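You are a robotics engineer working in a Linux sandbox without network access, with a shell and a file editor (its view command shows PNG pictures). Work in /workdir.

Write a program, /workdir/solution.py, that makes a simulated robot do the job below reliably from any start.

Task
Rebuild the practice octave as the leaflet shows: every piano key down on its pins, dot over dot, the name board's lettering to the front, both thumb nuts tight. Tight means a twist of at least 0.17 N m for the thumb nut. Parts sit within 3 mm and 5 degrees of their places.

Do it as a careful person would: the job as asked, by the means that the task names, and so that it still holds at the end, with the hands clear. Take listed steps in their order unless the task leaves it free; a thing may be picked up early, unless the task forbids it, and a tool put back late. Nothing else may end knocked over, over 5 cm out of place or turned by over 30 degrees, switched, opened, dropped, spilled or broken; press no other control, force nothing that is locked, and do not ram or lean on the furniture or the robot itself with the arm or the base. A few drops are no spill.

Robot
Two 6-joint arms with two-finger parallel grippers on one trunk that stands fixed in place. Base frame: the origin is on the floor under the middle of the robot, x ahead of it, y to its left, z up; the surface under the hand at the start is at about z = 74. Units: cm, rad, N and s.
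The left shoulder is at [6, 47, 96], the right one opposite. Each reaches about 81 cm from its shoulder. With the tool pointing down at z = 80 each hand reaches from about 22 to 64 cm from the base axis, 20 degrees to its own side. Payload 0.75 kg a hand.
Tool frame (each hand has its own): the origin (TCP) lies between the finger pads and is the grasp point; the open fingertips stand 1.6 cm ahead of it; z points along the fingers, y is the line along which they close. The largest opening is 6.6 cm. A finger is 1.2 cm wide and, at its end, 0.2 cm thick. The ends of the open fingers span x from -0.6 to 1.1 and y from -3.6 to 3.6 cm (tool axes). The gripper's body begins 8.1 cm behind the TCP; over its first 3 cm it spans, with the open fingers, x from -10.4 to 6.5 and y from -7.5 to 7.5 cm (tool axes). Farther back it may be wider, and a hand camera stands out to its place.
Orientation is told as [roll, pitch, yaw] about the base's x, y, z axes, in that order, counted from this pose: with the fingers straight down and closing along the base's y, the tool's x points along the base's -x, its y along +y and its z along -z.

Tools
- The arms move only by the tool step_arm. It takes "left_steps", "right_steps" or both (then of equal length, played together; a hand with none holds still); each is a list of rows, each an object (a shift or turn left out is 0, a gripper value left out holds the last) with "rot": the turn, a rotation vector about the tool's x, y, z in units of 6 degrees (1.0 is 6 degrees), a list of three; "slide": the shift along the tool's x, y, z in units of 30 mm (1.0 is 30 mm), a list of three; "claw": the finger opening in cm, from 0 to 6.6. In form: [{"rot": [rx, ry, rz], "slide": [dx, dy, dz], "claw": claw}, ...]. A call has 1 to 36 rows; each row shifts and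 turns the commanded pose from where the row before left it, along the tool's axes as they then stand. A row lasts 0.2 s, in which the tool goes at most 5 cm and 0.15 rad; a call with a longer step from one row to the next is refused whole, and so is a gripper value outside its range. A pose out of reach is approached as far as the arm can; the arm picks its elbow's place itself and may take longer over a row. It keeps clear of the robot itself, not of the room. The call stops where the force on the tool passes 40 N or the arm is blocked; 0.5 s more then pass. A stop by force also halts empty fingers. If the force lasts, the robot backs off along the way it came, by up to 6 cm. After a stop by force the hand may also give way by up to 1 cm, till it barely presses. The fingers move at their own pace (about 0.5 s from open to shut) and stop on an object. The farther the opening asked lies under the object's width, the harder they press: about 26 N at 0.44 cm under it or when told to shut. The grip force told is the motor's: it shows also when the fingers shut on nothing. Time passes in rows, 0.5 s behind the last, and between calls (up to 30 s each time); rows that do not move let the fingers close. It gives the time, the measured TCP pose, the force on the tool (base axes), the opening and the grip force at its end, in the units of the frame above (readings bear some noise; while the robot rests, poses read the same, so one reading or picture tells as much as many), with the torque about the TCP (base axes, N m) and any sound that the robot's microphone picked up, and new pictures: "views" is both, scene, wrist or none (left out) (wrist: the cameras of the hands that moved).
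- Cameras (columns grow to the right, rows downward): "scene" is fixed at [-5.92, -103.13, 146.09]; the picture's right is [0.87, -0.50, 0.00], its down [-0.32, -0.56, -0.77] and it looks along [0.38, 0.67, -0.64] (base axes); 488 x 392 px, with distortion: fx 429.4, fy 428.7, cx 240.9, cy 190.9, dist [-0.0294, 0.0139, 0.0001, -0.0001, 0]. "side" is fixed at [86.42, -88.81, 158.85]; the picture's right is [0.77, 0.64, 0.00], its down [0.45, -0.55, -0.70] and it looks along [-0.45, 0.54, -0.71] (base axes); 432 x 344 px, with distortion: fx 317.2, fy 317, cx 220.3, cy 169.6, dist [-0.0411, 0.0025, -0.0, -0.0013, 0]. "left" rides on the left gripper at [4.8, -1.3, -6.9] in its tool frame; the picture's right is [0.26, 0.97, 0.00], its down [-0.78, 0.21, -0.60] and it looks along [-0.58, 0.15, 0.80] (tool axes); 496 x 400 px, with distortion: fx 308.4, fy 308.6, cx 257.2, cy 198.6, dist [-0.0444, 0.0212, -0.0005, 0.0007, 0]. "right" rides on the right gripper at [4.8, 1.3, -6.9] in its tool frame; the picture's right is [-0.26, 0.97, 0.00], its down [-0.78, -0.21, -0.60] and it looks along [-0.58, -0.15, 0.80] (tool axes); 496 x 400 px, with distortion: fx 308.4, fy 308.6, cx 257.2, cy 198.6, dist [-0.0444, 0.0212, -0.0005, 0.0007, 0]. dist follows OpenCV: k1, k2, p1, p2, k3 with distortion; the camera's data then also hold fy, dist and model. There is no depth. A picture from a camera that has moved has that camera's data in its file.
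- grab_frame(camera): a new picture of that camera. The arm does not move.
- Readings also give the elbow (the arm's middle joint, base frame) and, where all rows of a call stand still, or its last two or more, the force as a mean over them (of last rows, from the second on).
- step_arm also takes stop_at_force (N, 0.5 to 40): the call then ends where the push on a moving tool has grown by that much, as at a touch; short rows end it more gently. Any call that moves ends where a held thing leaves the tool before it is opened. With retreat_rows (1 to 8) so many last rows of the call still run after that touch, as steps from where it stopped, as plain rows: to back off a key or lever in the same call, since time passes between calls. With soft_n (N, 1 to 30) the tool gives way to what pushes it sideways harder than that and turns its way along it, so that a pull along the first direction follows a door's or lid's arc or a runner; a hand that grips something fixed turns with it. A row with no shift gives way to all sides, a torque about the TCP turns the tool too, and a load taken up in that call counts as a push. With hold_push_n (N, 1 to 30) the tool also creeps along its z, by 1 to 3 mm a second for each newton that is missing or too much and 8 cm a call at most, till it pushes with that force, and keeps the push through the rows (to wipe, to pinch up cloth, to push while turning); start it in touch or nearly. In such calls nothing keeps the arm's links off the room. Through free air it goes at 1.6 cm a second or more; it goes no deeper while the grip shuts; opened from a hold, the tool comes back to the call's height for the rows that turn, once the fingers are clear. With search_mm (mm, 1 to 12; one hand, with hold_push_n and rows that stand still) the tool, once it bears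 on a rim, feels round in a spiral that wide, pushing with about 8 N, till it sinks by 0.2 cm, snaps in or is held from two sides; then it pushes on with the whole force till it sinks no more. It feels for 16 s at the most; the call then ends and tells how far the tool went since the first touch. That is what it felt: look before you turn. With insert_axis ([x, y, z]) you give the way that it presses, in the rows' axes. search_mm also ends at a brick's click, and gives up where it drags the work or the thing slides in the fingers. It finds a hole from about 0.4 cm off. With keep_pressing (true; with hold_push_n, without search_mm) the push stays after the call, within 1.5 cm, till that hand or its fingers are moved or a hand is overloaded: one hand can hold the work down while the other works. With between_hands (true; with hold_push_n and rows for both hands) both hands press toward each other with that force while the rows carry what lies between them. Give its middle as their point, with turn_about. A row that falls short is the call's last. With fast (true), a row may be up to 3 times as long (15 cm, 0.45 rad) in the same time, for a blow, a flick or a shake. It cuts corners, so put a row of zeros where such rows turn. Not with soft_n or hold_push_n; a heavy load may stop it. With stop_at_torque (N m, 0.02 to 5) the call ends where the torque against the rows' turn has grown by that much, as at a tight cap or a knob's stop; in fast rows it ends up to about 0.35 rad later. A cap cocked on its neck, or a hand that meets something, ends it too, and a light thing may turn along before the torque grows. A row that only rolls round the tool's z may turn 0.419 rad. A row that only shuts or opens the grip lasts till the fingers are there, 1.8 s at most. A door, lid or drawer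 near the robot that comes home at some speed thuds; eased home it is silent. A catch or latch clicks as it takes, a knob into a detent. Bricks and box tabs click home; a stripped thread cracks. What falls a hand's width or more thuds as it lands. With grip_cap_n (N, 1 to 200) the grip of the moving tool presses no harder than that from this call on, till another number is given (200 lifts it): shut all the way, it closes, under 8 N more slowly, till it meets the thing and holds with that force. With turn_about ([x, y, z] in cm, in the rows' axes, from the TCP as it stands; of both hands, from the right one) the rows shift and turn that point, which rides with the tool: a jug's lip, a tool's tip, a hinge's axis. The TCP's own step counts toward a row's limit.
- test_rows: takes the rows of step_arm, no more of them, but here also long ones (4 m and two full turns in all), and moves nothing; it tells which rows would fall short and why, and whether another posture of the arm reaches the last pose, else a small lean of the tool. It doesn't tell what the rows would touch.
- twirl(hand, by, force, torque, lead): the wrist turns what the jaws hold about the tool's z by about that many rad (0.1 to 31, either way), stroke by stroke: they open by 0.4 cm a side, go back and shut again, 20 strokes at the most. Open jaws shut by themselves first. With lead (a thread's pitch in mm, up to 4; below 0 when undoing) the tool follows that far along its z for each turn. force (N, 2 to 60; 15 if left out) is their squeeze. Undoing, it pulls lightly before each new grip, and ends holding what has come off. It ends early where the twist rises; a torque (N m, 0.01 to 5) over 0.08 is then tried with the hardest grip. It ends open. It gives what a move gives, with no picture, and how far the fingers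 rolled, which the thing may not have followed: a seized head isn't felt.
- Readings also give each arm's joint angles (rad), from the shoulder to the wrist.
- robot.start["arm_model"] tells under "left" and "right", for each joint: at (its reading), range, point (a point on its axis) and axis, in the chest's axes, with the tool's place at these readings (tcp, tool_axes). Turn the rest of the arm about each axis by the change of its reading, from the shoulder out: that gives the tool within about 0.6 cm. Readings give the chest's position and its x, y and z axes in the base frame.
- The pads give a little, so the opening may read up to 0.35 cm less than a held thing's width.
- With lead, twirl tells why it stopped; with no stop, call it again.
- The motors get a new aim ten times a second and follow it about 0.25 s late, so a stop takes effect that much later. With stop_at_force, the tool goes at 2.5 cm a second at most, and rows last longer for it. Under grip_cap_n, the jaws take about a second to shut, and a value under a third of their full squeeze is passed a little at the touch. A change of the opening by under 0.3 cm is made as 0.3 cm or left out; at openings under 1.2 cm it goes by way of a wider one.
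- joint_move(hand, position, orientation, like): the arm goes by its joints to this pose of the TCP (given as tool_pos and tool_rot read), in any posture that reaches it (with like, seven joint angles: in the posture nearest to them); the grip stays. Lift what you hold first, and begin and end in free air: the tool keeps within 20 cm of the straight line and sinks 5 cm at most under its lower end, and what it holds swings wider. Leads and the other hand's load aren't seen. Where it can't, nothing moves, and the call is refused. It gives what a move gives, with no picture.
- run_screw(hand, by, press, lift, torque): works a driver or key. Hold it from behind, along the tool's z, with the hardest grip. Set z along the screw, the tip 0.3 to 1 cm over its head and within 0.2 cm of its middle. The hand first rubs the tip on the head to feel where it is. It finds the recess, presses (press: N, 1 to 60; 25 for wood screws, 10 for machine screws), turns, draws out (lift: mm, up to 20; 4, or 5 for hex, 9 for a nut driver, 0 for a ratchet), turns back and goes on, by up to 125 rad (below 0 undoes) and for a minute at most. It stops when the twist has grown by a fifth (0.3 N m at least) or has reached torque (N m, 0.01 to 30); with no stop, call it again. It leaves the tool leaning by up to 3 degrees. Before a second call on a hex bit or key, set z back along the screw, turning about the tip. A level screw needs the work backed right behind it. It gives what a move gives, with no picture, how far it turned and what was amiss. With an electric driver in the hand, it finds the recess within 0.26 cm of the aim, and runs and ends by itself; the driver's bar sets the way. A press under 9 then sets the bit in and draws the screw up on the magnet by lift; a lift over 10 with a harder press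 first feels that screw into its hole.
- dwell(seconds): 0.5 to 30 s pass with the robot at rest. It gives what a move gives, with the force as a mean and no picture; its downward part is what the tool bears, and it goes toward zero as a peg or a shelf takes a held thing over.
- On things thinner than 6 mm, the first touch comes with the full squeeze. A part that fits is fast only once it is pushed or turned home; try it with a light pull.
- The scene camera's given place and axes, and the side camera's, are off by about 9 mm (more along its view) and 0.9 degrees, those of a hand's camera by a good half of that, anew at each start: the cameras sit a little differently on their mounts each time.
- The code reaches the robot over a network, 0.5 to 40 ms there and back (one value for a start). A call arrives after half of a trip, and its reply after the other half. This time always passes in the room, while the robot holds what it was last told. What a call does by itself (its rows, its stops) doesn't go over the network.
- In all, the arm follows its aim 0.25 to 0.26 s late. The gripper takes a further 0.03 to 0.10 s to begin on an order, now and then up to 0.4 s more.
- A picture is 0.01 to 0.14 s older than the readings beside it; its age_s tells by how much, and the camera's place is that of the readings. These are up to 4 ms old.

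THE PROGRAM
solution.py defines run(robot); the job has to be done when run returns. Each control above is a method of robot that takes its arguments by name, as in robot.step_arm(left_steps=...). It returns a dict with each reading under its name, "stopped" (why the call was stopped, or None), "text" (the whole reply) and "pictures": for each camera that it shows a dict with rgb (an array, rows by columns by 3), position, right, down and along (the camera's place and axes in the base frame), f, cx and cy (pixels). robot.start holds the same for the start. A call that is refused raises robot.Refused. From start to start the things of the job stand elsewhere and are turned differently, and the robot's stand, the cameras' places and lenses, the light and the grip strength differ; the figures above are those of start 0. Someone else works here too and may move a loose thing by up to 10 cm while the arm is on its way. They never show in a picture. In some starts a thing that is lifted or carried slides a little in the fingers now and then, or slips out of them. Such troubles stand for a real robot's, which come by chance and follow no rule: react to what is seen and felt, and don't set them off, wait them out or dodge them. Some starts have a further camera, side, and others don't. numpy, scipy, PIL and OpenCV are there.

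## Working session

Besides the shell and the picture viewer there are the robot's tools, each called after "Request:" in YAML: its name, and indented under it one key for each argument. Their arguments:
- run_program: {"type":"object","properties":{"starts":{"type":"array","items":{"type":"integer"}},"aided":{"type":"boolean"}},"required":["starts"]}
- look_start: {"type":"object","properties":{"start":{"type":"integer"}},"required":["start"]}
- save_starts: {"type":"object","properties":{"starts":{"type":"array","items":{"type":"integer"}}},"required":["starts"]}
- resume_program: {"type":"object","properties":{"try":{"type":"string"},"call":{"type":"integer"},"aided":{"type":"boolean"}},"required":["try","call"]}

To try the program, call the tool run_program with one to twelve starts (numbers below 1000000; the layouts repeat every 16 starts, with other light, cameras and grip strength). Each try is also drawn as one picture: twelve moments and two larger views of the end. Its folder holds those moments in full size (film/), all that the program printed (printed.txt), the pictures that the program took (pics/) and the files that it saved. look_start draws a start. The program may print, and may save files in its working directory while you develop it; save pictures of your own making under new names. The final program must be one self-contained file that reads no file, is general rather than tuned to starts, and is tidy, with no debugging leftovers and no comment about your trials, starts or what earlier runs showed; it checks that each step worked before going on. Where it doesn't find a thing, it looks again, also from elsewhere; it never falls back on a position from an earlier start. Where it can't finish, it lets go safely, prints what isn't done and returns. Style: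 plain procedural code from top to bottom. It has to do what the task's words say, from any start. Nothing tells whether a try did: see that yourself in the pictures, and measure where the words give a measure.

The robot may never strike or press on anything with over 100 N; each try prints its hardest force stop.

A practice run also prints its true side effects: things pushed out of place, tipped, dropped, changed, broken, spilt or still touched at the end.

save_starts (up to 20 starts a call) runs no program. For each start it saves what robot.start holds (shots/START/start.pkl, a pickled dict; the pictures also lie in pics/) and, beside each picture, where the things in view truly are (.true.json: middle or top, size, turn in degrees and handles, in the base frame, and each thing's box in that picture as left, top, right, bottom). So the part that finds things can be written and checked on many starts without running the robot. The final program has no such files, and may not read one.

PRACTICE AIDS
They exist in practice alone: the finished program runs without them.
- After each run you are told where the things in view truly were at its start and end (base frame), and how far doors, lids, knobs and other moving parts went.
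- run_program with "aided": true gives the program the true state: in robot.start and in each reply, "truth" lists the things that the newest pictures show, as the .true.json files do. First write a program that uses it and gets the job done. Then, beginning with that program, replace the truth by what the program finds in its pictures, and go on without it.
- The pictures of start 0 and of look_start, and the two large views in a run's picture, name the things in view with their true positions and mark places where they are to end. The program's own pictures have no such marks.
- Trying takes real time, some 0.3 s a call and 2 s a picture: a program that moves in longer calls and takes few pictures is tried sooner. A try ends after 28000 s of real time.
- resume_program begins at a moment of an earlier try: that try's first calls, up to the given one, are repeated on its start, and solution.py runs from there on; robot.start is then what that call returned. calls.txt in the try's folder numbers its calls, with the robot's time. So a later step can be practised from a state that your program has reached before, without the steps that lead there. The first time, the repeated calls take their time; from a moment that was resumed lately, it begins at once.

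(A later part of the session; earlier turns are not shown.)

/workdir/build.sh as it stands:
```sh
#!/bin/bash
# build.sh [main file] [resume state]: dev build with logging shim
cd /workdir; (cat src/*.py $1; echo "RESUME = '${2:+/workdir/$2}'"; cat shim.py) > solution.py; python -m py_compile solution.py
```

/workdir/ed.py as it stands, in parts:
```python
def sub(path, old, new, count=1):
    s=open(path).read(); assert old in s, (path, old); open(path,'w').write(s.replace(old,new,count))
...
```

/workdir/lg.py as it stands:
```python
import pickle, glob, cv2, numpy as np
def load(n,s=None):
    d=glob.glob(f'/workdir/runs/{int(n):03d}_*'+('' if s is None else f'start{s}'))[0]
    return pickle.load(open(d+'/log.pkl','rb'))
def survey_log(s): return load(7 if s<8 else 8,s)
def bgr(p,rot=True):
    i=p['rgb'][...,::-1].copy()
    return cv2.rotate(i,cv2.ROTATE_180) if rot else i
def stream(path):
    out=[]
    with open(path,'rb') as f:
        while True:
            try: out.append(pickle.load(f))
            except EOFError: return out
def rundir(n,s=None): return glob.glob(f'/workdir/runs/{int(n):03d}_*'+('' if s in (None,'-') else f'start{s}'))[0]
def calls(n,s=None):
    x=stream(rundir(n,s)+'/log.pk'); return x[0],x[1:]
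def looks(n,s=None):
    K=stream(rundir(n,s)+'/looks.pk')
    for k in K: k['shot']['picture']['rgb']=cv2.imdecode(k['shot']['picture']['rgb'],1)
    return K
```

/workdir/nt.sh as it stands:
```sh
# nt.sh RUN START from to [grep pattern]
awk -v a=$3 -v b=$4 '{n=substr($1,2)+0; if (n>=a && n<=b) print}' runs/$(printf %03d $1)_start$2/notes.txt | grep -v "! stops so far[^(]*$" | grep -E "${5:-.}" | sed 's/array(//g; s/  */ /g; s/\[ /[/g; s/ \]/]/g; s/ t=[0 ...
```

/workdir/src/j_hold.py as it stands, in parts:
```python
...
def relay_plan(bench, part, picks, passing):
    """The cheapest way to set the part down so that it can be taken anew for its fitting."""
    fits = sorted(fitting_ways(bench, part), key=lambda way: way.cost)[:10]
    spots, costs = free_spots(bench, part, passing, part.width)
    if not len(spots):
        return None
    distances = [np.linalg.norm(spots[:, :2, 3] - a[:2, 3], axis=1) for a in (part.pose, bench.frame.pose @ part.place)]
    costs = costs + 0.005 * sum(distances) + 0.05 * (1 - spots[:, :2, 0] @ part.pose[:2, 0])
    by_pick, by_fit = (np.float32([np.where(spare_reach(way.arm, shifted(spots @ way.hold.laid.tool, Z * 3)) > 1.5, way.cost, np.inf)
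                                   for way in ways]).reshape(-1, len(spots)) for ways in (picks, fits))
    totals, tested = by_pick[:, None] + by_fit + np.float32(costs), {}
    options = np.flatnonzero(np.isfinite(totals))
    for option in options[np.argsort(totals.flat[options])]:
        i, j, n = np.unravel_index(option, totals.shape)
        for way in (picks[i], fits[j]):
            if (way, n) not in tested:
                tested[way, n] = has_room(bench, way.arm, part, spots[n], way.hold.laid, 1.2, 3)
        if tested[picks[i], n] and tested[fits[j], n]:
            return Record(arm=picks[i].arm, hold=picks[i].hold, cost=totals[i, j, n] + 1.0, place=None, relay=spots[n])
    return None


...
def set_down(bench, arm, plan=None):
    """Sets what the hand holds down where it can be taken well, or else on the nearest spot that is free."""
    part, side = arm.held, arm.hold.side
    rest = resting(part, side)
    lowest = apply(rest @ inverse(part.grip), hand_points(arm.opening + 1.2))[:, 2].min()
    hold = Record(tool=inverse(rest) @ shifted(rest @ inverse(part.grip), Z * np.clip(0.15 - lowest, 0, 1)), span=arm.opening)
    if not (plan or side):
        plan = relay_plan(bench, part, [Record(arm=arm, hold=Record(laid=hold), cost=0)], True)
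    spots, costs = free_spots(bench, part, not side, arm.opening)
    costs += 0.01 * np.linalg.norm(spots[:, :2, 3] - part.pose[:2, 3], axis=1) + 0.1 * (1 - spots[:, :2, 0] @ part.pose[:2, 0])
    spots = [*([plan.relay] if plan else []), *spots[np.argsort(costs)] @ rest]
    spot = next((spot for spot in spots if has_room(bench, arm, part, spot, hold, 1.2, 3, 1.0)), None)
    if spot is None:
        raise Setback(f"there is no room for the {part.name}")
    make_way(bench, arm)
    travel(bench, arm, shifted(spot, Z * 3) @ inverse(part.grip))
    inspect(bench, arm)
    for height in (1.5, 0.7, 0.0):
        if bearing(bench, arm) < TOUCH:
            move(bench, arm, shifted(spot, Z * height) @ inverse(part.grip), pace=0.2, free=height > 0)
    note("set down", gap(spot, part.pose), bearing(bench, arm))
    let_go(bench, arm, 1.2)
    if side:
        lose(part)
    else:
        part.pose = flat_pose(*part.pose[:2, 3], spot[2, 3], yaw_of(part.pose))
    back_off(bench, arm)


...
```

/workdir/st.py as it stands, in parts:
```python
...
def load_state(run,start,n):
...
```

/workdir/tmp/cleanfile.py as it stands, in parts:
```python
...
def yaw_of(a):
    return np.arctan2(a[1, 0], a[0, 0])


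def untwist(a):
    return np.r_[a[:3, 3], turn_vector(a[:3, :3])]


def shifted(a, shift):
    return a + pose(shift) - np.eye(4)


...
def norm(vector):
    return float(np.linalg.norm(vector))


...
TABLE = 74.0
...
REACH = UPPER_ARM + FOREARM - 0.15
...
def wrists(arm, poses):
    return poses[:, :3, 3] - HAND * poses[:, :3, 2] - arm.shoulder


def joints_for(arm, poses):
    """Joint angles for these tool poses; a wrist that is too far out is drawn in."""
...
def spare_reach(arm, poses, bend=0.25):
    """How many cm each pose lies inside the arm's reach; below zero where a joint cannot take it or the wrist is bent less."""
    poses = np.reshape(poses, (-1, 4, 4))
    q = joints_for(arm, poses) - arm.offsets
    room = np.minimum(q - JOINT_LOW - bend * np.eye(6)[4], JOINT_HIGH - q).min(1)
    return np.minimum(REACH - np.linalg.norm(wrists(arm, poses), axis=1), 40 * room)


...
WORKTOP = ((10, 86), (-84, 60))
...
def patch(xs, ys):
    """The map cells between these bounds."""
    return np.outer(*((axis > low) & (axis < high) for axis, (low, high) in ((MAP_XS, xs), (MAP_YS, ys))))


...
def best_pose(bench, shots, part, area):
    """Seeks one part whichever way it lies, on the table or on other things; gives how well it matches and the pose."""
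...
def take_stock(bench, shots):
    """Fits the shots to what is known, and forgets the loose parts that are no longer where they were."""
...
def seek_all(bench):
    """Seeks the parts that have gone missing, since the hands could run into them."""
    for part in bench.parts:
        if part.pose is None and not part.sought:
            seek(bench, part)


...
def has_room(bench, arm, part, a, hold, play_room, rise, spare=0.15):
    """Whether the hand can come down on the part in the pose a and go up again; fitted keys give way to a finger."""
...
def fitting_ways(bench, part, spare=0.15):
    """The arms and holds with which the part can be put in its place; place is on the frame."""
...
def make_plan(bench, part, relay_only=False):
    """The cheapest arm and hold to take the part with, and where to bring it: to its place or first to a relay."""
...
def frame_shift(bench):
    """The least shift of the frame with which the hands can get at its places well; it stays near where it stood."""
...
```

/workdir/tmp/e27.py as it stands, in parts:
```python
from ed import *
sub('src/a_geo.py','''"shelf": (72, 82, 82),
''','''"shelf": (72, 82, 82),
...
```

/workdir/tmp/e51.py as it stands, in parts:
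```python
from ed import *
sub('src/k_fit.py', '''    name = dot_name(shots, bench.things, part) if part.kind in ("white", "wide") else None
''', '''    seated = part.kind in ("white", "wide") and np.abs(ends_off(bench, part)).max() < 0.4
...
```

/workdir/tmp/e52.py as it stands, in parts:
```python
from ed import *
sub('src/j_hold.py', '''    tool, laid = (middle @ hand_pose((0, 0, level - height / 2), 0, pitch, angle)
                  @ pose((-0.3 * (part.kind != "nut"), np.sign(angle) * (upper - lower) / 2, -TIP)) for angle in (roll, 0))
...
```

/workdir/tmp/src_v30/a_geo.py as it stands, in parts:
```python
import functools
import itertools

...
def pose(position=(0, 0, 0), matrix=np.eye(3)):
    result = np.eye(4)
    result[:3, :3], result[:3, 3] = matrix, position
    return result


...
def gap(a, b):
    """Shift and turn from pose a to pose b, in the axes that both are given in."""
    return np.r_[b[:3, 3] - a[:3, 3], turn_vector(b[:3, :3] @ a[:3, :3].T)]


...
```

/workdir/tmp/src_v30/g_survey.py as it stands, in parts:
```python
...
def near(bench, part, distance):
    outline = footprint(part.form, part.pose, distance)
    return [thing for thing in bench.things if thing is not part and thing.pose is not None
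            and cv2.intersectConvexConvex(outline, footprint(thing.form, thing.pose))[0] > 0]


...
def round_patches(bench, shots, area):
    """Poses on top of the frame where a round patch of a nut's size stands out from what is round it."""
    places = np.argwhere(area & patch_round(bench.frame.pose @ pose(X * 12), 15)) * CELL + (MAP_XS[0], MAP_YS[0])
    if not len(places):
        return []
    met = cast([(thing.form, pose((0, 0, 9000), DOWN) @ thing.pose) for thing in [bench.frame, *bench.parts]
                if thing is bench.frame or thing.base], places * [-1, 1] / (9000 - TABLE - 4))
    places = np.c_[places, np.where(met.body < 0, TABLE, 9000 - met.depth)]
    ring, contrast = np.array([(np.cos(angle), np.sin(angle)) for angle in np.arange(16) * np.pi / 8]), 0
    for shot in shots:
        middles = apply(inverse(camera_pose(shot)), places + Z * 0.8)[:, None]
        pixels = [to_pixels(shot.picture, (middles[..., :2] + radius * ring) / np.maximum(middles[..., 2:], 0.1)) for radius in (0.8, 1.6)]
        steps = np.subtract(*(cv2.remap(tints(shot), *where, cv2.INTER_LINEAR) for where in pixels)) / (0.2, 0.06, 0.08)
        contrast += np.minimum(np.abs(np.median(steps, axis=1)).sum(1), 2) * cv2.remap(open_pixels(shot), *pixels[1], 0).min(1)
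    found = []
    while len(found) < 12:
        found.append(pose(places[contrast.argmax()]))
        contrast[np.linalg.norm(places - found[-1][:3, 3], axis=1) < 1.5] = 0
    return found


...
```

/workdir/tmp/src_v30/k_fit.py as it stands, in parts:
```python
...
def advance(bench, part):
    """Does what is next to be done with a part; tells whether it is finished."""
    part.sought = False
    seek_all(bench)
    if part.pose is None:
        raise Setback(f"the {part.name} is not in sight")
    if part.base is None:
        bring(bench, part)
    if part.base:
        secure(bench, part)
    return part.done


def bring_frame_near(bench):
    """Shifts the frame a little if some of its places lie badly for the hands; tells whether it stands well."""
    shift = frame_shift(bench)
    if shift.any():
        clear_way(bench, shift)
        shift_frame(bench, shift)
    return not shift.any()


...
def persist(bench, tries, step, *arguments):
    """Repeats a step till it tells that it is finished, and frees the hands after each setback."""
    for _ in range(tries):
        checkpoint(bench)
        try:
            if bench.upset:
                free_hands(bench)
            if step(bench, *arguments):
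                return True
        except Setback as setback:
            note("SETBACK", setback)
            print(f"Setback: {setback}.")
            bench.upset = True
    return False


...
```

```bash
cd /workdir && cat src/d_arm.py
```

```text
# ---------------------------------------------------------------- the arms

UPPER_ARM, FOREARM, HAND, ELBOW_LEAN = 30.594, 30.0, 20.0, 0.1974
REACH = UPPER_ARM + FOREARM - 0.15
JOINT_LOW = np.array([-2.0, -1.2, 0.0, -2.2, 0.0, -3.0])
JOINT_HIGH = np.array([2.0, 1.185, 2.9, 2.2, 2.15, 3.0])
FRICTION = np.array([0.0026, 0.005, 0.0068, 0.0018, 0.0026, 0.0024])
TOUCH = 4.0  # N; friction alone shows less than this upward


def tool_poses(arm, q):
    """Tool poses for rows of six joint angles."""
    upper, fore = q[:, 1] + ELBOW_LEAN, q[:, 1] + q[:, 2]
    out = UPPER_ARM * np.sin(upper) + FOREARM * np.sin(fore)
    wrist = np.c_[out * np.cos(q[:, 0]), out * np.sin(q[:, 0]), UPPER_ARM * np.cos(upper) + FOREARM * np.cos(fore)]
    poses = np.tile(np.eye(4), (len(q), 1, 1))
    poses[:, :3, :3] = (Rotation.from_euler("ZY", np.c_[q[:, 0], fore]) * Rotation.from_euler("ZYZ", q[:, 3:])).as_matrix()
    poses[:, :3, 3] = arm.shoulder + wrist + HAND * poses[:, :3, 2]
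    return poses


def wrists(arm, poses):
    return poses[:, :3, 3] - HAND * poses[:, :3, 2] - arm.shoulder


def joints_for(arm, poses):
    """Joint angles for these tool poses; a wrist that is too far out is drawn in."""
    poses = np.reshape(poses, (-1, 4, 4))
    wrist = wrists(arm, poses)
    span = np.clip(np.linalg.norm(wrist, axis=1), 1.0, UPPER_ARM + FOREARM - 0.01)
    line = np.arctan2(np.hypot(wrist[:, 0], wrist[:, 1]), wrist[:, 2])
    upper = line - np.arccos((span ** 2 + UPPER_ARM ** 2 - FOREARM ** 2) / (2 * span * UPPER_ARM))
    fore = line + np.arccos((span ** 2 + FOREARM ** 2 - UPPER_ARM ** 2) / (2 * span * FOREARM))
    heading = np.arctan2(wrist[:, 1], wrist[:, 0])
    rest = Rotation.from_euler("ZY", np.c_[heading, fore]).inv().as_matrix() @ poses[:, :3, :3]
    return np.c_[heading, upper - ELBOW_LEAN, fore - upper + ELBOW_LEAN, np.arctan2(rest[:, 1, 2], rest[:, 0, 2]),
                 np.arccos(np.clip(rest[:, 2, 2], -1, 1)), np.arctan2(rest[:, 2, 1], -rest[:, 2, 0])]


def spare_reach(arm, poses, bend=0.25):
    """How many cm each pose lies inside the arm's reach; below zero where a joint cannot take it or the wrist is bent less."""
    poses = np.reshape(poses, (-1, 4, 4))
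    q = joints_for(arm, poses) - arm.offsets
    room = np.minimum(q - JOINT_LOW - bend * np.eye(6)[4], JOINT_HIGH - q).min(1)
    return np.minimum(REACH - np.linalg.norm(wrists(arm, poses), axis=1), 40 * room)


def hand_pose(position, yaw=0.0, pitch=0.0, roll=0.0):
    return pose(position, Rotation.from_euler("xyz", [roll, pitch, yaw]).as_matrix() @ DOWN)


def lean_and_yaw(arm, a):
    """A tool pose as a lean from straight down and a yaw, the latter counted as the wrist is wound."""
    axis = np.cross(-Z, a[:3, 2])
    lean = axis / max(norm(axis), 1e-9) * np.arctan2(norm(axis), -a[2, 2])
    upright = turn(-lean) @ a[:3, :3] @ DOWN
    q = joints_for(arm, a)[0]
    wound = q[0] - q[5] - q[3] * np.cos(q[4])
    return lean, wound + (np.arctan2(upright[1, 0], upright[0, 0]) - wound + np.pi) % (2 * np.pi) - np.pi


def route(arm, stations, pace=1.0):
    """Poses, one a row, on straight lines through the stations."""
    poses = []
    for a, b in zip(stations, stations[1:]):
        (lean, yaw), (next_lean, next_yaw) = lean_and_yaw(arm, a), lean_and_yaw(arm, b)
        angle = np.hypot(norm(next_lean - lean), next_yaw - yaw)
        count = int(max(norm(b[:3, 3] - a[:3, 3]) / 3.6, angle / 0.115) / pace) + 1
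        for share in np.arange(1, count + 1) / count:
            matrix = turn(lean + share * (next_lean - lean)) @ turn(Z * (yaw + share * (next_yaw - yaw))) @ DOWN
            poses.append(pose(a[:3, 3] + share * (b[:3, 3] - a[:3, 3]), matrix))
    return np.array(poses)


def sag(q):
    """How far the arm's own weight draws each joint past its aim."""
    fore = q[:, 1] + q[:, 2]
    hand = np.sin(fore) * np.cos(q[:, 4]) + np.cos(fore) * np.sin(q[:, 4]) * np.cos(q[:, 3])
    levers = np.c_[np.sin(q[:, 1] + ELBOW_LEAN), np.sin(fore), hand]
    return levers @ np.array([[0, 0.0163, 0, 0, 0, 0], [0, 0.0149, 0.0063, 0, 0, 0], [0, 0.0044, 0.0065, 0, 0, 0]])


def make_arm(reply, side):
    """offsets are the errors of the joints' readings; trim is what the last picture added to them."""
    shoulder = np.add(reply["chest position"], reply["arm_model"][side]["point"][1])
    return Record(side=side, sign=1 if side == "left" else -1, shoulder=shoulder, offsets=np.zeros(6), trim=np.eye(4),
                  aim=None, mount=None, held=None, hold=None, sweeps=0)


def other_arm(bench, arm):
    return bench.arms[bench.arms[0] is arm]


def read_arms(bench, reply):
    """Takes in the readings of a reply; arm.pose is where the tool truly is, as far as is known."""
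    bench.reply = reply
    for arm in bench.arms:
        roll, pitch, yaw = reply[arm.side + "_tool_rot"]
        arm.read = hand_pose(reply[arm.side + "_tool_pos"], yaw, pitch, roll)
        arm.joints = joints_for(arm, arm.read)[0]
        arm.pose = arm.trim @ tool_poses(arm, arm.joints[None] + arm.offsets)[0]
        arm.opening = max(reply[arm.side + "_grip_width"], 0.0)
        if arm.aim is None:
            arm.aim = tool_poses(arm, arm.joints - sag(arm.joints[None]))[0]
        if arm.held:
            arm.held.pose = arm.pose @ arm.held.grip


def rows_to(arm, aims):
    """Rows that take the commanded pose through the aims."""
    rows = []
    for aim in aims:
        whole = untwist(inverse(arm.aim) @ aim)
        for left in range(int(max(norm(whole[:3]) / 4.9, norm(whole[3:]) / 0.147)) + 1, 0, -1):
            step = untwist(inverse(arm.aim) @ aim) / left
            rows.append({"slide": (step[:3] / 3).tolist(), "rot": (step[3:] / np.radians(6)).tolist()})
            arm.aim = arm.aim @ twist(step)
    return rows


def play(bench, arm, rows, **options):
    """Plays rows; tells whether they ran to their end."""
    for first in range(0, len(rows), 36):
        try:
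            read_arms(bench, bench.robot.step_arm(**{arm.side + "_steps": rows[first:first + 36]}, **options))
        except bench.robot.Refused as refusal:
            arm.aim = arm.read
            raise Setback(f"the robot refused a move: {refusal}")
        if bench.reply["stopped"]:
            arm.aim = arm.read
        check_grips(bench)
        if bench.reply["stopped"]:
            return False
    return True


def check_grips(bench):
    for arm in bench.arms:
        part = arm.held
        if part and arm.opening < 0.45 * part.width:
            arm.held = part.holder = None
            lose(part)
            raise Setback(f"the {part.name} slipped out of the hand")


def bearing(bench, arm):
    """How hard the hand bears down on something."""
    return bench.reply[arm.side + "_contact_force"][2]


def move(bench, arm, *stations, claw=None, pace=1.0, free=True, **options):
    """Moves through true tool poses and tells whether nothing stopped it.

    Each joint is led by its sag and its friction, and the latter is taken back at the end. After a move
    through free air, what is left of the error corrects the idea of where the commanded pose lies.
    """
    path = inverse(arm.trim) @ np.array([arm.pose, *route(arm, [arm.pose, *stations], pace)])
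    q = joints_for(arm, path) - arm.offsets
    droop = sag(q[1:])
    friction = FRICTION + 0.63 * np.abs(droop) * (np.arange(6) == 1)
    led = q[1:] - droop + friction * np.clip(np.diff(q, axis=0) / 0.001, -1, 1)
    rows = rows_to(arm, tool_poses(arm, np.vstack([led, led[-1], led[-1], q[-1] - droop[-1]])))
    if claw is not None:
        rows[0]["claw"] = claw
    ended = play(bench, arm, rows, **options)
    if ended and free and bearing(bench, arm) < TOUCH:
        error = gap(tool_poses(arm, q[-1:])[0], arm.read)
        size = np.abs(error / np.repeat([0.2, 0.006], 3)).max()
        arm.aim = nudged(arm.aim, error * (1 - 0.7 / max(size, 1)))
    return ended


def arrive(bench, arm, target, within=0.08, **options):
    """Moves to a pose in free air, and again till it is met; tells how far off it stays."""
    touches = 0
    for _ in range(4):
        ended = move(bench, arm, target, **options)
        touches += max(bearing(bench, arm) // TOUCH, 0)
        if not ended or touches > 1:
            raise Setback("the hand met something")
        error = gap(target, arm.pose)
        miss = max(norm(error[:2]), abs(error[2]) / 2.2, 12 * norm(error[3:]))
        if miss < within:
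            break
    return miss


def set_fingers(bench, arm, opening):
    play(bench, arm, [{"claw": float(np.clip(opening, 0, 6.6))}])
```

```bash
cd /workdir && cat > tmp/t.py <<'EOF'
import glob,re
rows=[]
for f in sorted(glob.glob('runs/02[2-9]_start*/notes.txt')+glob.glob('runs/03*_start*/notes.txt')):
    last=None; n=0; seq=[]
    for l in open(f):
        m=re.match(r'\[(\d+) t=(\d+)\] (.*)',l)
        if not m: continue
        c,t,x=int(m[1]),int(m[2]),m[3]
        if x.startswith('gripped'): last=(c,t); seq=[]; n+=1
        elif 'slipped out' in x and last: rows.append((t-last[1],c-last[0],f.split('/')[1],x[12:-24],' '.join(seq[-2:])))
        elif not x.startswith(('!','  ','GUESS','check')): seq.append(x.split()[0])
from collections import Counter
print(len(rows), sorted(Counter((r[0]) for r in rows).items()))
for r in sorted(rows):
    if r[1]>3: print(r)
EOF
python - < tmp/t.py
```

```text
53 [(1, 10), (2, 26), (4, 1), (5, 9), (6, 5), (7, 1), (240, 1)]
(240, 102, '022_start72', 'thumb nut', 'nut turned')
```

```bash
cd /workdir && sed -n '1191p;2243p;2461p' tmp/cleanfile.py; cat src/e_fit.py | sed -n 1,139p | grep -n "def \|shots" | head -40; cat > tmp/t.py <<'EOF'
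from st import *
import traceback
bench=load_state(30,124,602)
p=bench.parts[18]
for name,f in dict(stock=lambda: take_stock(bench,[]), best=lambda: best_pose(bench,[],p,patch(*WORKTOP))).items():
    try: print(name,f())
    except Exception as e: print(name,repr(e), traceback.format_exc().split('\n')[-5:])
EOF
python - < tmp/t.py
```

```text
ON_THINGS = (*itertools.product((0,), TABLE + np.array([1.7, 3.2, 4.7])), *itertools.product((0.12, -0.12, 0.24, -0.24), (TABLE, TABLE + 2.2)))
        others = [part.grip @ pose(X * along) for along in (1, -1, 2, -2) if gap(bench.frame.pose @ part.place, part.pose)[2] > part.entry - 0.5]
    if any(other.base and other.kind in ("name", "rail", "nut") and other.pose[2, 3] > part.pose[2, 3] + 1 for other in near(bench, part, 0)):
11:def lying(a, shift, yaw):
17:def take_shot(bench, arm):
24:def camera_pose(shot):
28:def masks_in(shot):
34:def camera_jacobian(shot):
40:def in_view(form, a):
46:def bodies_in(shot, things):
55:def refine(shots, things, spreads, schedule, arms=(), slack=CAMERA_SPREAD):
63:    cameras = [] if slack is None else shots
71:        for shot in shots:
123:def mount_in(shot):
stock None
best AttributeError("'int' object has no attribute 'argmax'") ['  File "/workdir/src/g_survey.py", line 271, in round_patches', '    found.append(pose(places[contrast.argmax()]))', '                             ^^^^^^^^^^^^^^^', "AttributeError: 'int' object has no attribute 'argmax'", '']
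```

```bash
cd /workdir && cat > tmp/e53.py <<'EOF'
from ed import *
sub('src/g_survey.py', '''ON_THINGS = (*itertools.product((0,), TABLE + np.array([1.7, 3.2, 4.7])), *itertools.product((0.12, -0.12, 0.24, -0.24), (TABLE, TABLE + 2.2)))''',
'''ON_THINGS = (*itertools.product((0,), TABLE + np.array([1.7, 3.2, 4.7])),
             *itertools.product((0.12, -0.12, 0.24, -0.24), (TABLE, TABLE + 2.2)))''')
sub('src/g_survey.py', '''    if not len(places):
        return []''', '''    if not len(places) or not shots:
        return []''')
sub('src/k_fit.py', '''        others = [part.grip @ pose(X * along) for along in (1, -1, 2, -2) if gap(bench.frame.pose @ part.place, part.pose)[2] > part.entry - 0.5]
''', '''        above = gap(bench.frame.pose @ part.place, part.pose)[2] > part.entry - 0.5
        others = [part.grip @ pose(X * along) for along in (1, -1, 2, -2) if above]
''')
sub('src/k_fit.py', '''    if any(other.base and other.kind in ("name", "rail", "nut") and other.pose[2, 3] > part.pose[2, 3] + 1 for other in near(bench, part, 0)):
''', '''    covers = [other for other in near(bench, part, 0) if other.base and other.kind in ("name", "rail", "nut")]
    if any(other.pose[2, 3] > part.pose[2, 3] + 1 for other in covers):
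''')
sub('src/k_fit.py', '''    shift = frame_shift(bench)
    if shift.any():''', '''    seek_all(bench)
    shift = frame_shift(bench)
    if shift.any():''')
sub('src/k_fit.py', '''        except Setback as setback:
''', '''        except (Setback, ValueError, cv2.error) as setback:  # the latter two where a picture cannot be worked out
''')
sub('src/a_geo.py', '''import functools
''', '''"""Rebuilds the practice octave with both arms and their hand cameras.

The hands look over the table and fit models of the frame and the parts to the edges in their pictures, which also
tells the errors of the joints and cameras. Then each part, in the leaflet's order, is looked at again, gripped,
measured in the hand, lowered onto its pins and checked in its place. The thumb nuts are turned down till the wrist
feels them tight. After a setback the hands are freed, what has gone missing is sought, and the step is tried anew.
Lengths are in cm and angles in rad; the job itself is at the end of the file.
"""
import functools
''')
EOF
python - < tmp/e53.py; ./build.sh main.py; N=6 timeout 570 bash mk.sh "12 2003" "13 2004 dict(fitted=15)"
```

```text
== 12 2003:    <mock 519> hit frame 3.77 -0.21
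   <mock 521> hit frame 3.51 -0.21
   <mock 522> hit frame 2.43 -0.23
Not done: thumb nut, thumb nut.
mock: placed 18 nuts [None, None] calls 735 real 264
== 13 2004:    <mock 103> hit frame 3.83 -0.21
   <mock 105> hit frame 3.58 -0.21
   <mock 106> hit frame 2.5 -0.22
Setback: the hands cannot get at the place of the thumb nut.
Not done: thumb nut, thumb nut.
mock: placed 18 nuts [None, None] calls 155 real 68
```

```bash
cd /workdir && grep -v '^[0-9]*$' tmp/m2003.txt | tail -22 | cut -c1-150; W=150 ./nt.sh 900 2003 540 9999 "==|SETBACK|sought" | head -30; W=150 ./nt.sh 900 2004 0 9999 "==|SETBACK|sought|shift" | head
```

```text
   <mock 519> hit frame 3.77 -0.21
   <mock 521> hit frame 3.51 -0.21
   <mock 522> hit frame 2.43 -0.23
Not done: thumb nut, thumb nut.
mock: placed 18 nuts [None, None] calls 735 real 264
[554] == thumb nut right 3.04 -0.75 0 True
[569] == thumb nut right 3.02 -0.75 0 True
[584] == thumb nut right 3.02 -0.75 0 True
[599] == thumb nut right 3.02 -0.75 0 True
[614] == thumb nut right 3.02 -0.75 0 True
[629] == thumb nut right 3.02 -0.75 0 True
[644] == thumb nut right 3.02 -0.75 0 True
[659] == thumb nut right 3.02 -0.75 0 True
[674] == thumb nut right 3.02 -0.75 0 True
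[689] == thumb nut right 3.02 -0.75 0 True
[704] == thumb nut right 3.02 -0.75 0 True
[719] == thumb nut right 3.02 -0.75 0 True
[44] frame shift [-3. 2. 0.] None None
[44] SETBACK the hands cannot get at the frame
[44] frame shift [-3. 2. 0.] None None
[44] SETBACK the hands cannot get at the frame
[44] frame shift [-3. 2. 0.] None None
[44] SETBACK the hands cannot get at the frame
[44] == front strip left 0.45 0.15 0 False
[70] == name board left 3.33 -0.3 0.15 True
[86] == name board right 0.0 0 0 False
[130] sought rail True 0.88 [64.1 -42.934 74.04 -0.004 -0.002 1.561]
```

```bash
cd /workdir && W=170 ./nt.sh 900 2003 554 586; sed -n 96,135p mock.py | cut -c1-240
```

```text
[554] checked 0.84 0.79 179.0 [-0.005 0.002 0.008 -0.001 -0. -0.001] [0.026 -0.009] [23.424 -4.953 74. -0. -0. 0.005] [-0. 0.01 0.001 -0. 0. 0.]
[554] dot rail None
[554] checkpoint 337 MB
[554] == thumb nut right 3.04 -0.75 0 True
[556] sight thumb nut right 0.81 0.84 91.0 [-0.015 -0.005 -0. 0. 0. 0.001] [0.001 0.011 -0. -0. -0. -0.]
[558] sight thumb nut right 0.83 0.84 113.0 [-0.011 -0.003 0. 0. 0. 0.] [-0.001 0. 0.001 -0. -0. -0.]
[560] gripped 2.39 [0.001 -0.007 -0.006 -0. -0. -0.]
[562] inspect 0.82 0.78 108.0 0.0 0.0 [0.008 0.001 -0.006 0. -0. 0.] [0. 0. 0. 0. 0. 0.]
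[564] inspect 0.83 0.79 108.0 0.79 70.0 [0.001 -0.003 0. 0. -0. 0.] [-0. 0.01 0.007 0. 0. 0.]
[567] set down [0.005 -0.006 -0.003 0. -0.001 -0.] 0.0
[569] checkpoint 337 MB
[569] == thumb nut right 3.02 -0.75 0 True
[571] sight thumb nut right 0.81 0.82 94.0 [-0.014 -0.015 -0. -0. -0. -0.001] [0.005 -0.002 -0.005 0. -0. -0.]
[573] sight thumb nut right 0.83 0.82 113.0 [0.014 0.011 -0. -0. -0. 0.] [-0.003 0.011 -0.007 0. -0. -0.]
[575] gripped 2.37 [-0.004 0. 0.002 -0.001 0. 0.]
[577] inspect 0.82 0.78 103.0 0.83 174.0 [0.008 -0.006 0.006 0. -0. -0.] [0.008 -0.002 0.01 0. -0. 0.]
[579] inspect 0.82 0.78 103.0 0.81 80.0 [0.004 0. 0. 0. -0. -0.] [0.009 0. 0.011 0. -0. 0.]
[582] set down [0.006 -0.009 0.005 0. -0. -0.001] 0.0
[584] checkpoint 337 MB
[584] == thumb nut right 3.02 -0.75 0 True
[586] sight thumb nut right 0.81 0.82 94.0 [0.007 -0.018 -0. -0. 0. -0.] [0.003 0.004 -0.008 -0. -0. -0.]
    def claw(s, a, w):
        if a.held and w > a.opening + .1: s.release(a)
        if a.held: return
        if w < a.opening:
            ys = np.arange(-a.opening / 2, a.opening / 2, .02); pts = apply(a.pose, np.array([(x, y, z) for x, z in ((.3, 1.45), (0, 1.45), (.6, 1.45), (.3, 1.0)) for y in ys]))
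            for t in [*s.parts, s.frame]:
                hit = (inside(t, pts) < 0).reshape(4, -1).any(0)
                if hit.any() and np.ptp(ys[hit]) > w:
                    grip = inverse(a.pose) @ t.pose
                    if t is not s.frame and not (t.kind == 'nut' and t.base):
                        normal = max((sg * grip[:3, k] for k in range(3) for sg in (1, -1)), key=lambda n: n[1] + .2 * abs(n @ grip[:3, 1]) * (t.kind == 'cheek' and t.pose[2, 2] > .9))
                        if t.kind == 'nut' and abs(grip[1, 2]) < .7: normal = Y - grip[:3, 2] * grip[1, 2]; normal /= norm(normal)
                        grip = pose(Z * 1.3, turn(np.cross(normal, Y))) @ pose(-Z * 1.3 - Y * ys[hit].mean()) @ grip; t.pose = a.pose @ grip
                        hit = (inside(t, pts) < 0).reshape(4, -1).any(0)
                    a.held, a.grip, a.opening = t, grip, np.ptp(ys[hit]) - .07; s.grasps += t is not s.frame
                    if s.grasps in EV.get('drop', {}): s.due = (s.n + EV['drop'][s.grasps], a, None)
                    if s.grasps in EV.get('slide', {}): s.due = (s.n + EV['slide'][s.grasps][0], a, EV['slide'][s.grasps][1:])
                    return
        a.opening = w
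    def step_arm(s, left_steps=(), right_steps=(), views=None, stop_at_torque=None):
        s.n += 1; s.t += .7; side = 'left' if left_steps else 'right'; a = s.arms[side]; rows = left_steps or right_steps; stopped = None
        assert 0 < len(rows) <= 36
        for k, row in enumerate(rows):
            slide, rot = np.array(row.get('slide', (0, 0, 0))) * 3., np.array(row.get('rot', (0, 0, 0))) * np.radians(6)
            if norm(slide) > 5 or norm(rot) > .15 or not 0 <= row.get('claw', 1) <= 6.6: raise s.Refused('row too long')
            s.t += .2; a.aim = a.aim @ twist(np.r_[slide, rot]); q = joints_for(a, a.aim)[0]; q += sag(q[None])[0]
            if (q < JOINT_LOW - .1).any() or (q > JOINT_HIGH + .14).any(): s.say('joint limit', side, q)
            band = FRICTION + .63 * np.abs(sag(q[None])[0]) * (np.arange(6) == 1); before = a.pose
            a.q = np.clip(a.q, q - band, q + band); a.pose = tool_poses(a, a.q[None] + a.off)[0]; p = a.held; a.moment = np.zeros(3)
            if p is s.frame:
                p.pose = shifted(p.pose, (a.pose - before)[:3, 3] * [1, 1, 0])
            elif p:
                p.pose = a.pose @ a.grip; place = s.seat(p) if p.kind == 'nut' else None
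                if place is not None:
                    p.h = np.clip((THREAD_START if p.h is None else p.h) - untwist(inverse(before) @ a.pose)[5] * .1 / 2 / np.pi, 0, THREAD_START)
                    if p.h == 0:
                        a.moment = Z * .35
                        if stop_at_torque: stopped = 'torque'; a.aim = tool_poses(a, a.q[None])[0]; break
            if 'claw' in row: s.claw(a, row['claw'])
            if s.due and s.due[1] is a and a.held and s.n >= s.due[0] and k >= len(rows) // 2:
```

```bash
cd /workdir && cat > tmp/t.py <<'EOF'
from st import *
for c in (554,569):
    bench=load_state(900,2003,c)
    p=bench.parts[18]
    pl=make_plan(bench,p); print(c, untwist(p.pose), pl.arm.side, pl.cost, pl.hold.pitch, None if pl.relay is None else untwist(pl.relay), spare_reach(pl.arm,p.pose@pl.hold.tool))
    fits = sorted(fitting_ways(bench, p), key=lambda way: way.cost)
    for f in fits: print('  ',f.arm.side, round(f.cost,2), round(yaw_of(f.hold.middle),2), has_room(bench, f.arm, p, p.pose, f.hold, .9, 1), spare_reach(f.arm,p.pose@f.hold.tool))
EOF
python - < tmp/t.py; W=170 ./nt.sh 30 124 613 640 "==|set down"
```

```text
554 [ 62.375 -22.159  74.     -0.     -0.     -0.078] right 3.0446377 -0.75 [27.    21.    74.     0.     0.     0.524] [10.141]
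   left 0.0 0.0 False [-28.781]
   left 0.0 0.52 False [-28.781]
   left 0.0 1.05 False [-28.781]
   left 0.0 1.57 False [-28.781]
   left 0.0 2.09 False [-28.781]
   left 0.0 2.62 False [-28.781]
   left 0.0 3.14 False [-28.781]
   left 0.0 -2.62 False [-28.781]
   left 0.0 -2.09 False [-28.781]
   left 0.0 -1.57 False [-28.781]
   left 0.0 -1.05 False [-28.781]
   left 0.0 -0.52 False [-28.781]
569 [ 54.005 -24.006  74.      0.      0.     -0.   ] right 3.023352 -0.75 [27. 21. 74.  0.  0.  0.] [11.369]
   left 0.0 0.0 False [-25.266]
   left 0.0 0.52 False [-25.266]
   left 0.0 1.05 False [-25.266]
   left 0.0 1.57 False [-25.266]
   left 0.0 2.09 False [-25.266]
   left 0.0 2.62 False [-25.266]
   left 0.0 3.14 False [-25.266]
   left 0.0 -2.62 False [-25.266]
   left 0.0 -2.09 False [-25.266]
   left 0.0 -1.57 False [-25.266]
   left 0.0 -1.05 False [-25.266]
   left 0.0 -0.52 False [-25.266]
[613] == thumb nut right 3.05 -0.75 0 True
[627] set down [0.13 0.094 0.076 0. -0.004 -0.001] -1.2
[629] == thumb nut right 3.02 -0.75 0 True
```

```bash
cd /workdir && cat > tmp/t.py <<'EOF'
from st import *
for run,s,c in ((900,2003,554),(900,2003,569),(30,124,613),(30,124,629)):
    try: bench=load_state(run,s,c)
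    except Exception as e: print(e); continue
    p=bench.parts[18]
    pl=make_plan(bench,p); t=pl.relay@pl.hold.laid.tool
    print(c, untwist(pl.relay), spare_reach(pl.arm,[t,shifted(t,Z*3)]), joints_for(pl.arm,t)-pl.arm.offsets, REACH-norm(wrists(pl.arm,t[None])))
EOF
python - < tmp/t.py; W=170 ./nt.sh 30 124 629 670 "==|set down"; cat > tmp/t2.py <<'EOF'
import glob,re
# relays followed by another relay of the same part
for f in sorted(glob.glob('runs/02[5-9]_start*/notes.txt')+glob.glob('runs/03*_start*/notes.txt')):
    prev=None
    for l in open(f):
        if 'SETBACK' in l: prev=None
        m=re.match(r'\[(\d+) t=\d+\] == (.*) (left|right) (.*) (True|False)',l)
        if m:
            if prev and prev[2]==m[2] and prev[5]==m[5]=='True': print(f.split('/')[1], prev[1], prev[2],prev[3],prev[4],'->',m[3],m[4])
            prev=m
EOF
python - < tmp/t2.py
```

```text
554 [27.    21.    74.     0.     0.     0.524] [0.446 2.724] [[ 1.185  1.174  0.795  0.529  0.52  -0.711]] 2.526557651351496
569 [27. 21. 74.  0.  0.  0.] [0.446 2.724] [[ 1.185  1.174  0.795  0.529  0.52  -0.711]] 2.526557651351496
[Errno 2] No such file or directory: '/workdir/runs/030_start124/state_613.pkl'
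629 [27.    21.    74.    -0.    -0.    -2.618] [0.476 2.726] [[ 1.193  1.173  0.79   0.525  0.557 -0.822]] 2.530212225426979
[629] == thumb nut right 3.02 -0.75 0 True
[642] set down [-0.015 -0.021 0.068 -0. -0.001 -0.002] -0.7
[644] == thumb nut right 3.02 -0.75 0 True
[657] set down [-0.055 0.22 0.058 0.006 -0.002 0.006] -3.6
[659] == thumb nut left 0.0 0 0 False
030_start124 613 thumb nut right 3.05 -0.75 0 -> right 3.02 -0.75 0
030_start124 629 thumb nut right 3.02 -0.75 0 -> right 3.02 -0.75 0
030_start128 585 front strip right 4.42 -0.6 -0.15 -> left 1.57 -0.1 0
```

```bash
cd /workdir && cat > tmp/e54.py <<'EOF'
from ed import *
sub('src/j_hold.py', '''                tested[way, n] = has_room(bench, way.arm, part, spots[n], way.hold.laid, 1.2, 3)
''', '''                tested[way, n] = has_room(bench, way.arm, part, spots[n], way.hold.laid, 1.2, 3, 1.1)
''')
sub('src/j_hold.py', '''    if not (plan or side):
        plan = relay_plan(''', '''    if not (side or plan and has_room(bench, arm, part, plan.relay, hold, 1.2, 3, 0.8)):
        plan = relay_plan(''')
sub('src/j_hold.py', '''has_room(bench, arm, part, spot, hold, 1.2, 3, 1.0)), None)''', '''has_room(bench, arm, part, spot, hold, 1.2, 3, 0.8)), None)''')
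EOF
python - < tmp/e54.py; ./build.sh main.py; (timeout 550 python t_plan.py "range(16)" 2>&1 | cut -c1-220 > tmp/plan.txt &); N=3 timeout 570 bash mk.sh "12 2003"; sleep 30; cat tmp/plan.txt;  W=170 ./nt.sh 900 2003 540 9999 "=="
```

```text
== 12 2003:    <mock 522> hit frame 2.43 -0.23
The octave is rebuilt and both thumb nuts are tight.
mock: placed 20 nuts [np.float64(0.0), np.float64(0.0)] calls 746 real 197
[554] == thumb nut right 5.85 -0.2 0 True
[569] == thumb nut left 0.0 0 0 False
[643] == thumb nut right 1.48 -0.1 0 True
[659] == thumb nut right 0.0 0 0 False
```

```bash
cd /workdir && sleep 60; cat tmp/plan.txt
```

```text
0 14 8s way0 [1.5 0. ] ch:r0.0 ch:r0.0 roll0.15 st:r*4.3 na:l*2.6 ra:r0.0 nu:r0.0 nu:r0.0
1 15 9s way0 [-2. -1.] roll-0.7 ch:l*9.3(p1.0) ch:r0.0 st:l1.4 na:l*1.7 Stop()[-5.0, 2.5, 0.3] ra:NONE[ 66.1 -16.   -1.4] nu:r0.0 nu:r0.0
2 15 9s way0 [-2. -1.] roll-0.15 ch:r*2.6 ch:l*3.4 roll0.3 st:l*4.6(p1.4) na:l*1.7 ra:r0.0 nu:r0.0 nu:r0.0
3 17 9s way1 [-1. -2.] ch:r0.3 ch:r2.7(p1.0) st:l*3.0 na:l*2.9 ra:r0.0 nu:r*2.0 nu:r0.0
4 18 8s way0 [-1.5  1. ] ch:l*3.2 ch:r2.3(p1.1) st:l0.0 roll-0.45 na:l*6.5(p1.1) ra:r0.3 nu:r^5.5 nu:r*2.2
5 15 8s way0 [-2.5 -1. ] roll0.15 ch:r*3.2 roll-0.6 ch:r*6.2 st:l1.4 roll-0.45 na:l*5.6 ra:r0.0 nu:r*2.9 nu:r*1.6
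6 14 8s way0 [-2. -1.] ch:r0.4 roll-0.45 ch:r*5.0 st:l1.4 na:l*3.0 ra:r0.0 nu:r0.0 nu:r0.0
7 14 8s way0 [-2.5 -1. ] ch:r*2.5 roll0.3 ch:r*3.8 st:l1.4 roll-0.15 na:l*3.1 ra:r0.0 nu:r0.0 nu:r0.5
8 14 8s way0 [-1.5 -2. ] roll0.3 ch:r*5.2 ch:r2.0(p0.9) st:l1.4 na:l*2.3 ra:r0.5 nu:r0.0 nu:r*1.6
9 13 7s way0 [-2.5 -1. ] ch:r0.3 ch:r*3.4 st:l1.4 roll0.15 na:l*3.8 ra:r0.0 nu:r*2.3 nu:r0.0
10 13 8s way0 [-1.5 -2. ] ch:l*3.2 ch:l*3.7 st:l1.4 na:l*2.5 ra:r0.0 nu:r0.0 nu:r*1.7
11 12 7s way0 roll-0.15 ch:r*3.5 ch:r0.0 st:l*1.4 na:l*1.8 ra:r0.6 nu:r0.0 nu:r*1.9
12 17 9s way1 [1.5 0. ] ch:l*3.1 ch:r1.9 st:l0.0 na:l1.6(p0.9) ra:r0.0 nu:r^5.9 nu:r*1.5
13 18 9s way0 [-3.  2.] bl:r2.3(p1.0) ch:r*3.2 roll0.3 ch:l*7.0 st:l0.4 roll-0.15 na:l*3.7 Stop()[-10.8, 1.2, 0.3] ra:NONE[ 74.7 -41.1  -1.6] nu:r^7.6 nu:r*1.6
14 15 8s way0 [-3.5  0. ] ch:r*2.8 roll0.7 ch:r*8.0 roll0.3 st:l*6.9 roll0.3 na:l*4.7 ra:r0.0 nu:r0.0 nu:r*1.5
15 14 9s way0 [2. 0.] ch:r0.0 ch:r0.0 st:l0.9 na:l*3.2 ra:r0.0 nu:r0.0 nu:r0.0
```

```bash
cd /workdir && ./build.sh main.py && rm -rf tmp/src_v31 && cp -r src tmp/src_v31; ps aux | grep python | grep -v grep | wc -l
```

```text
1
```

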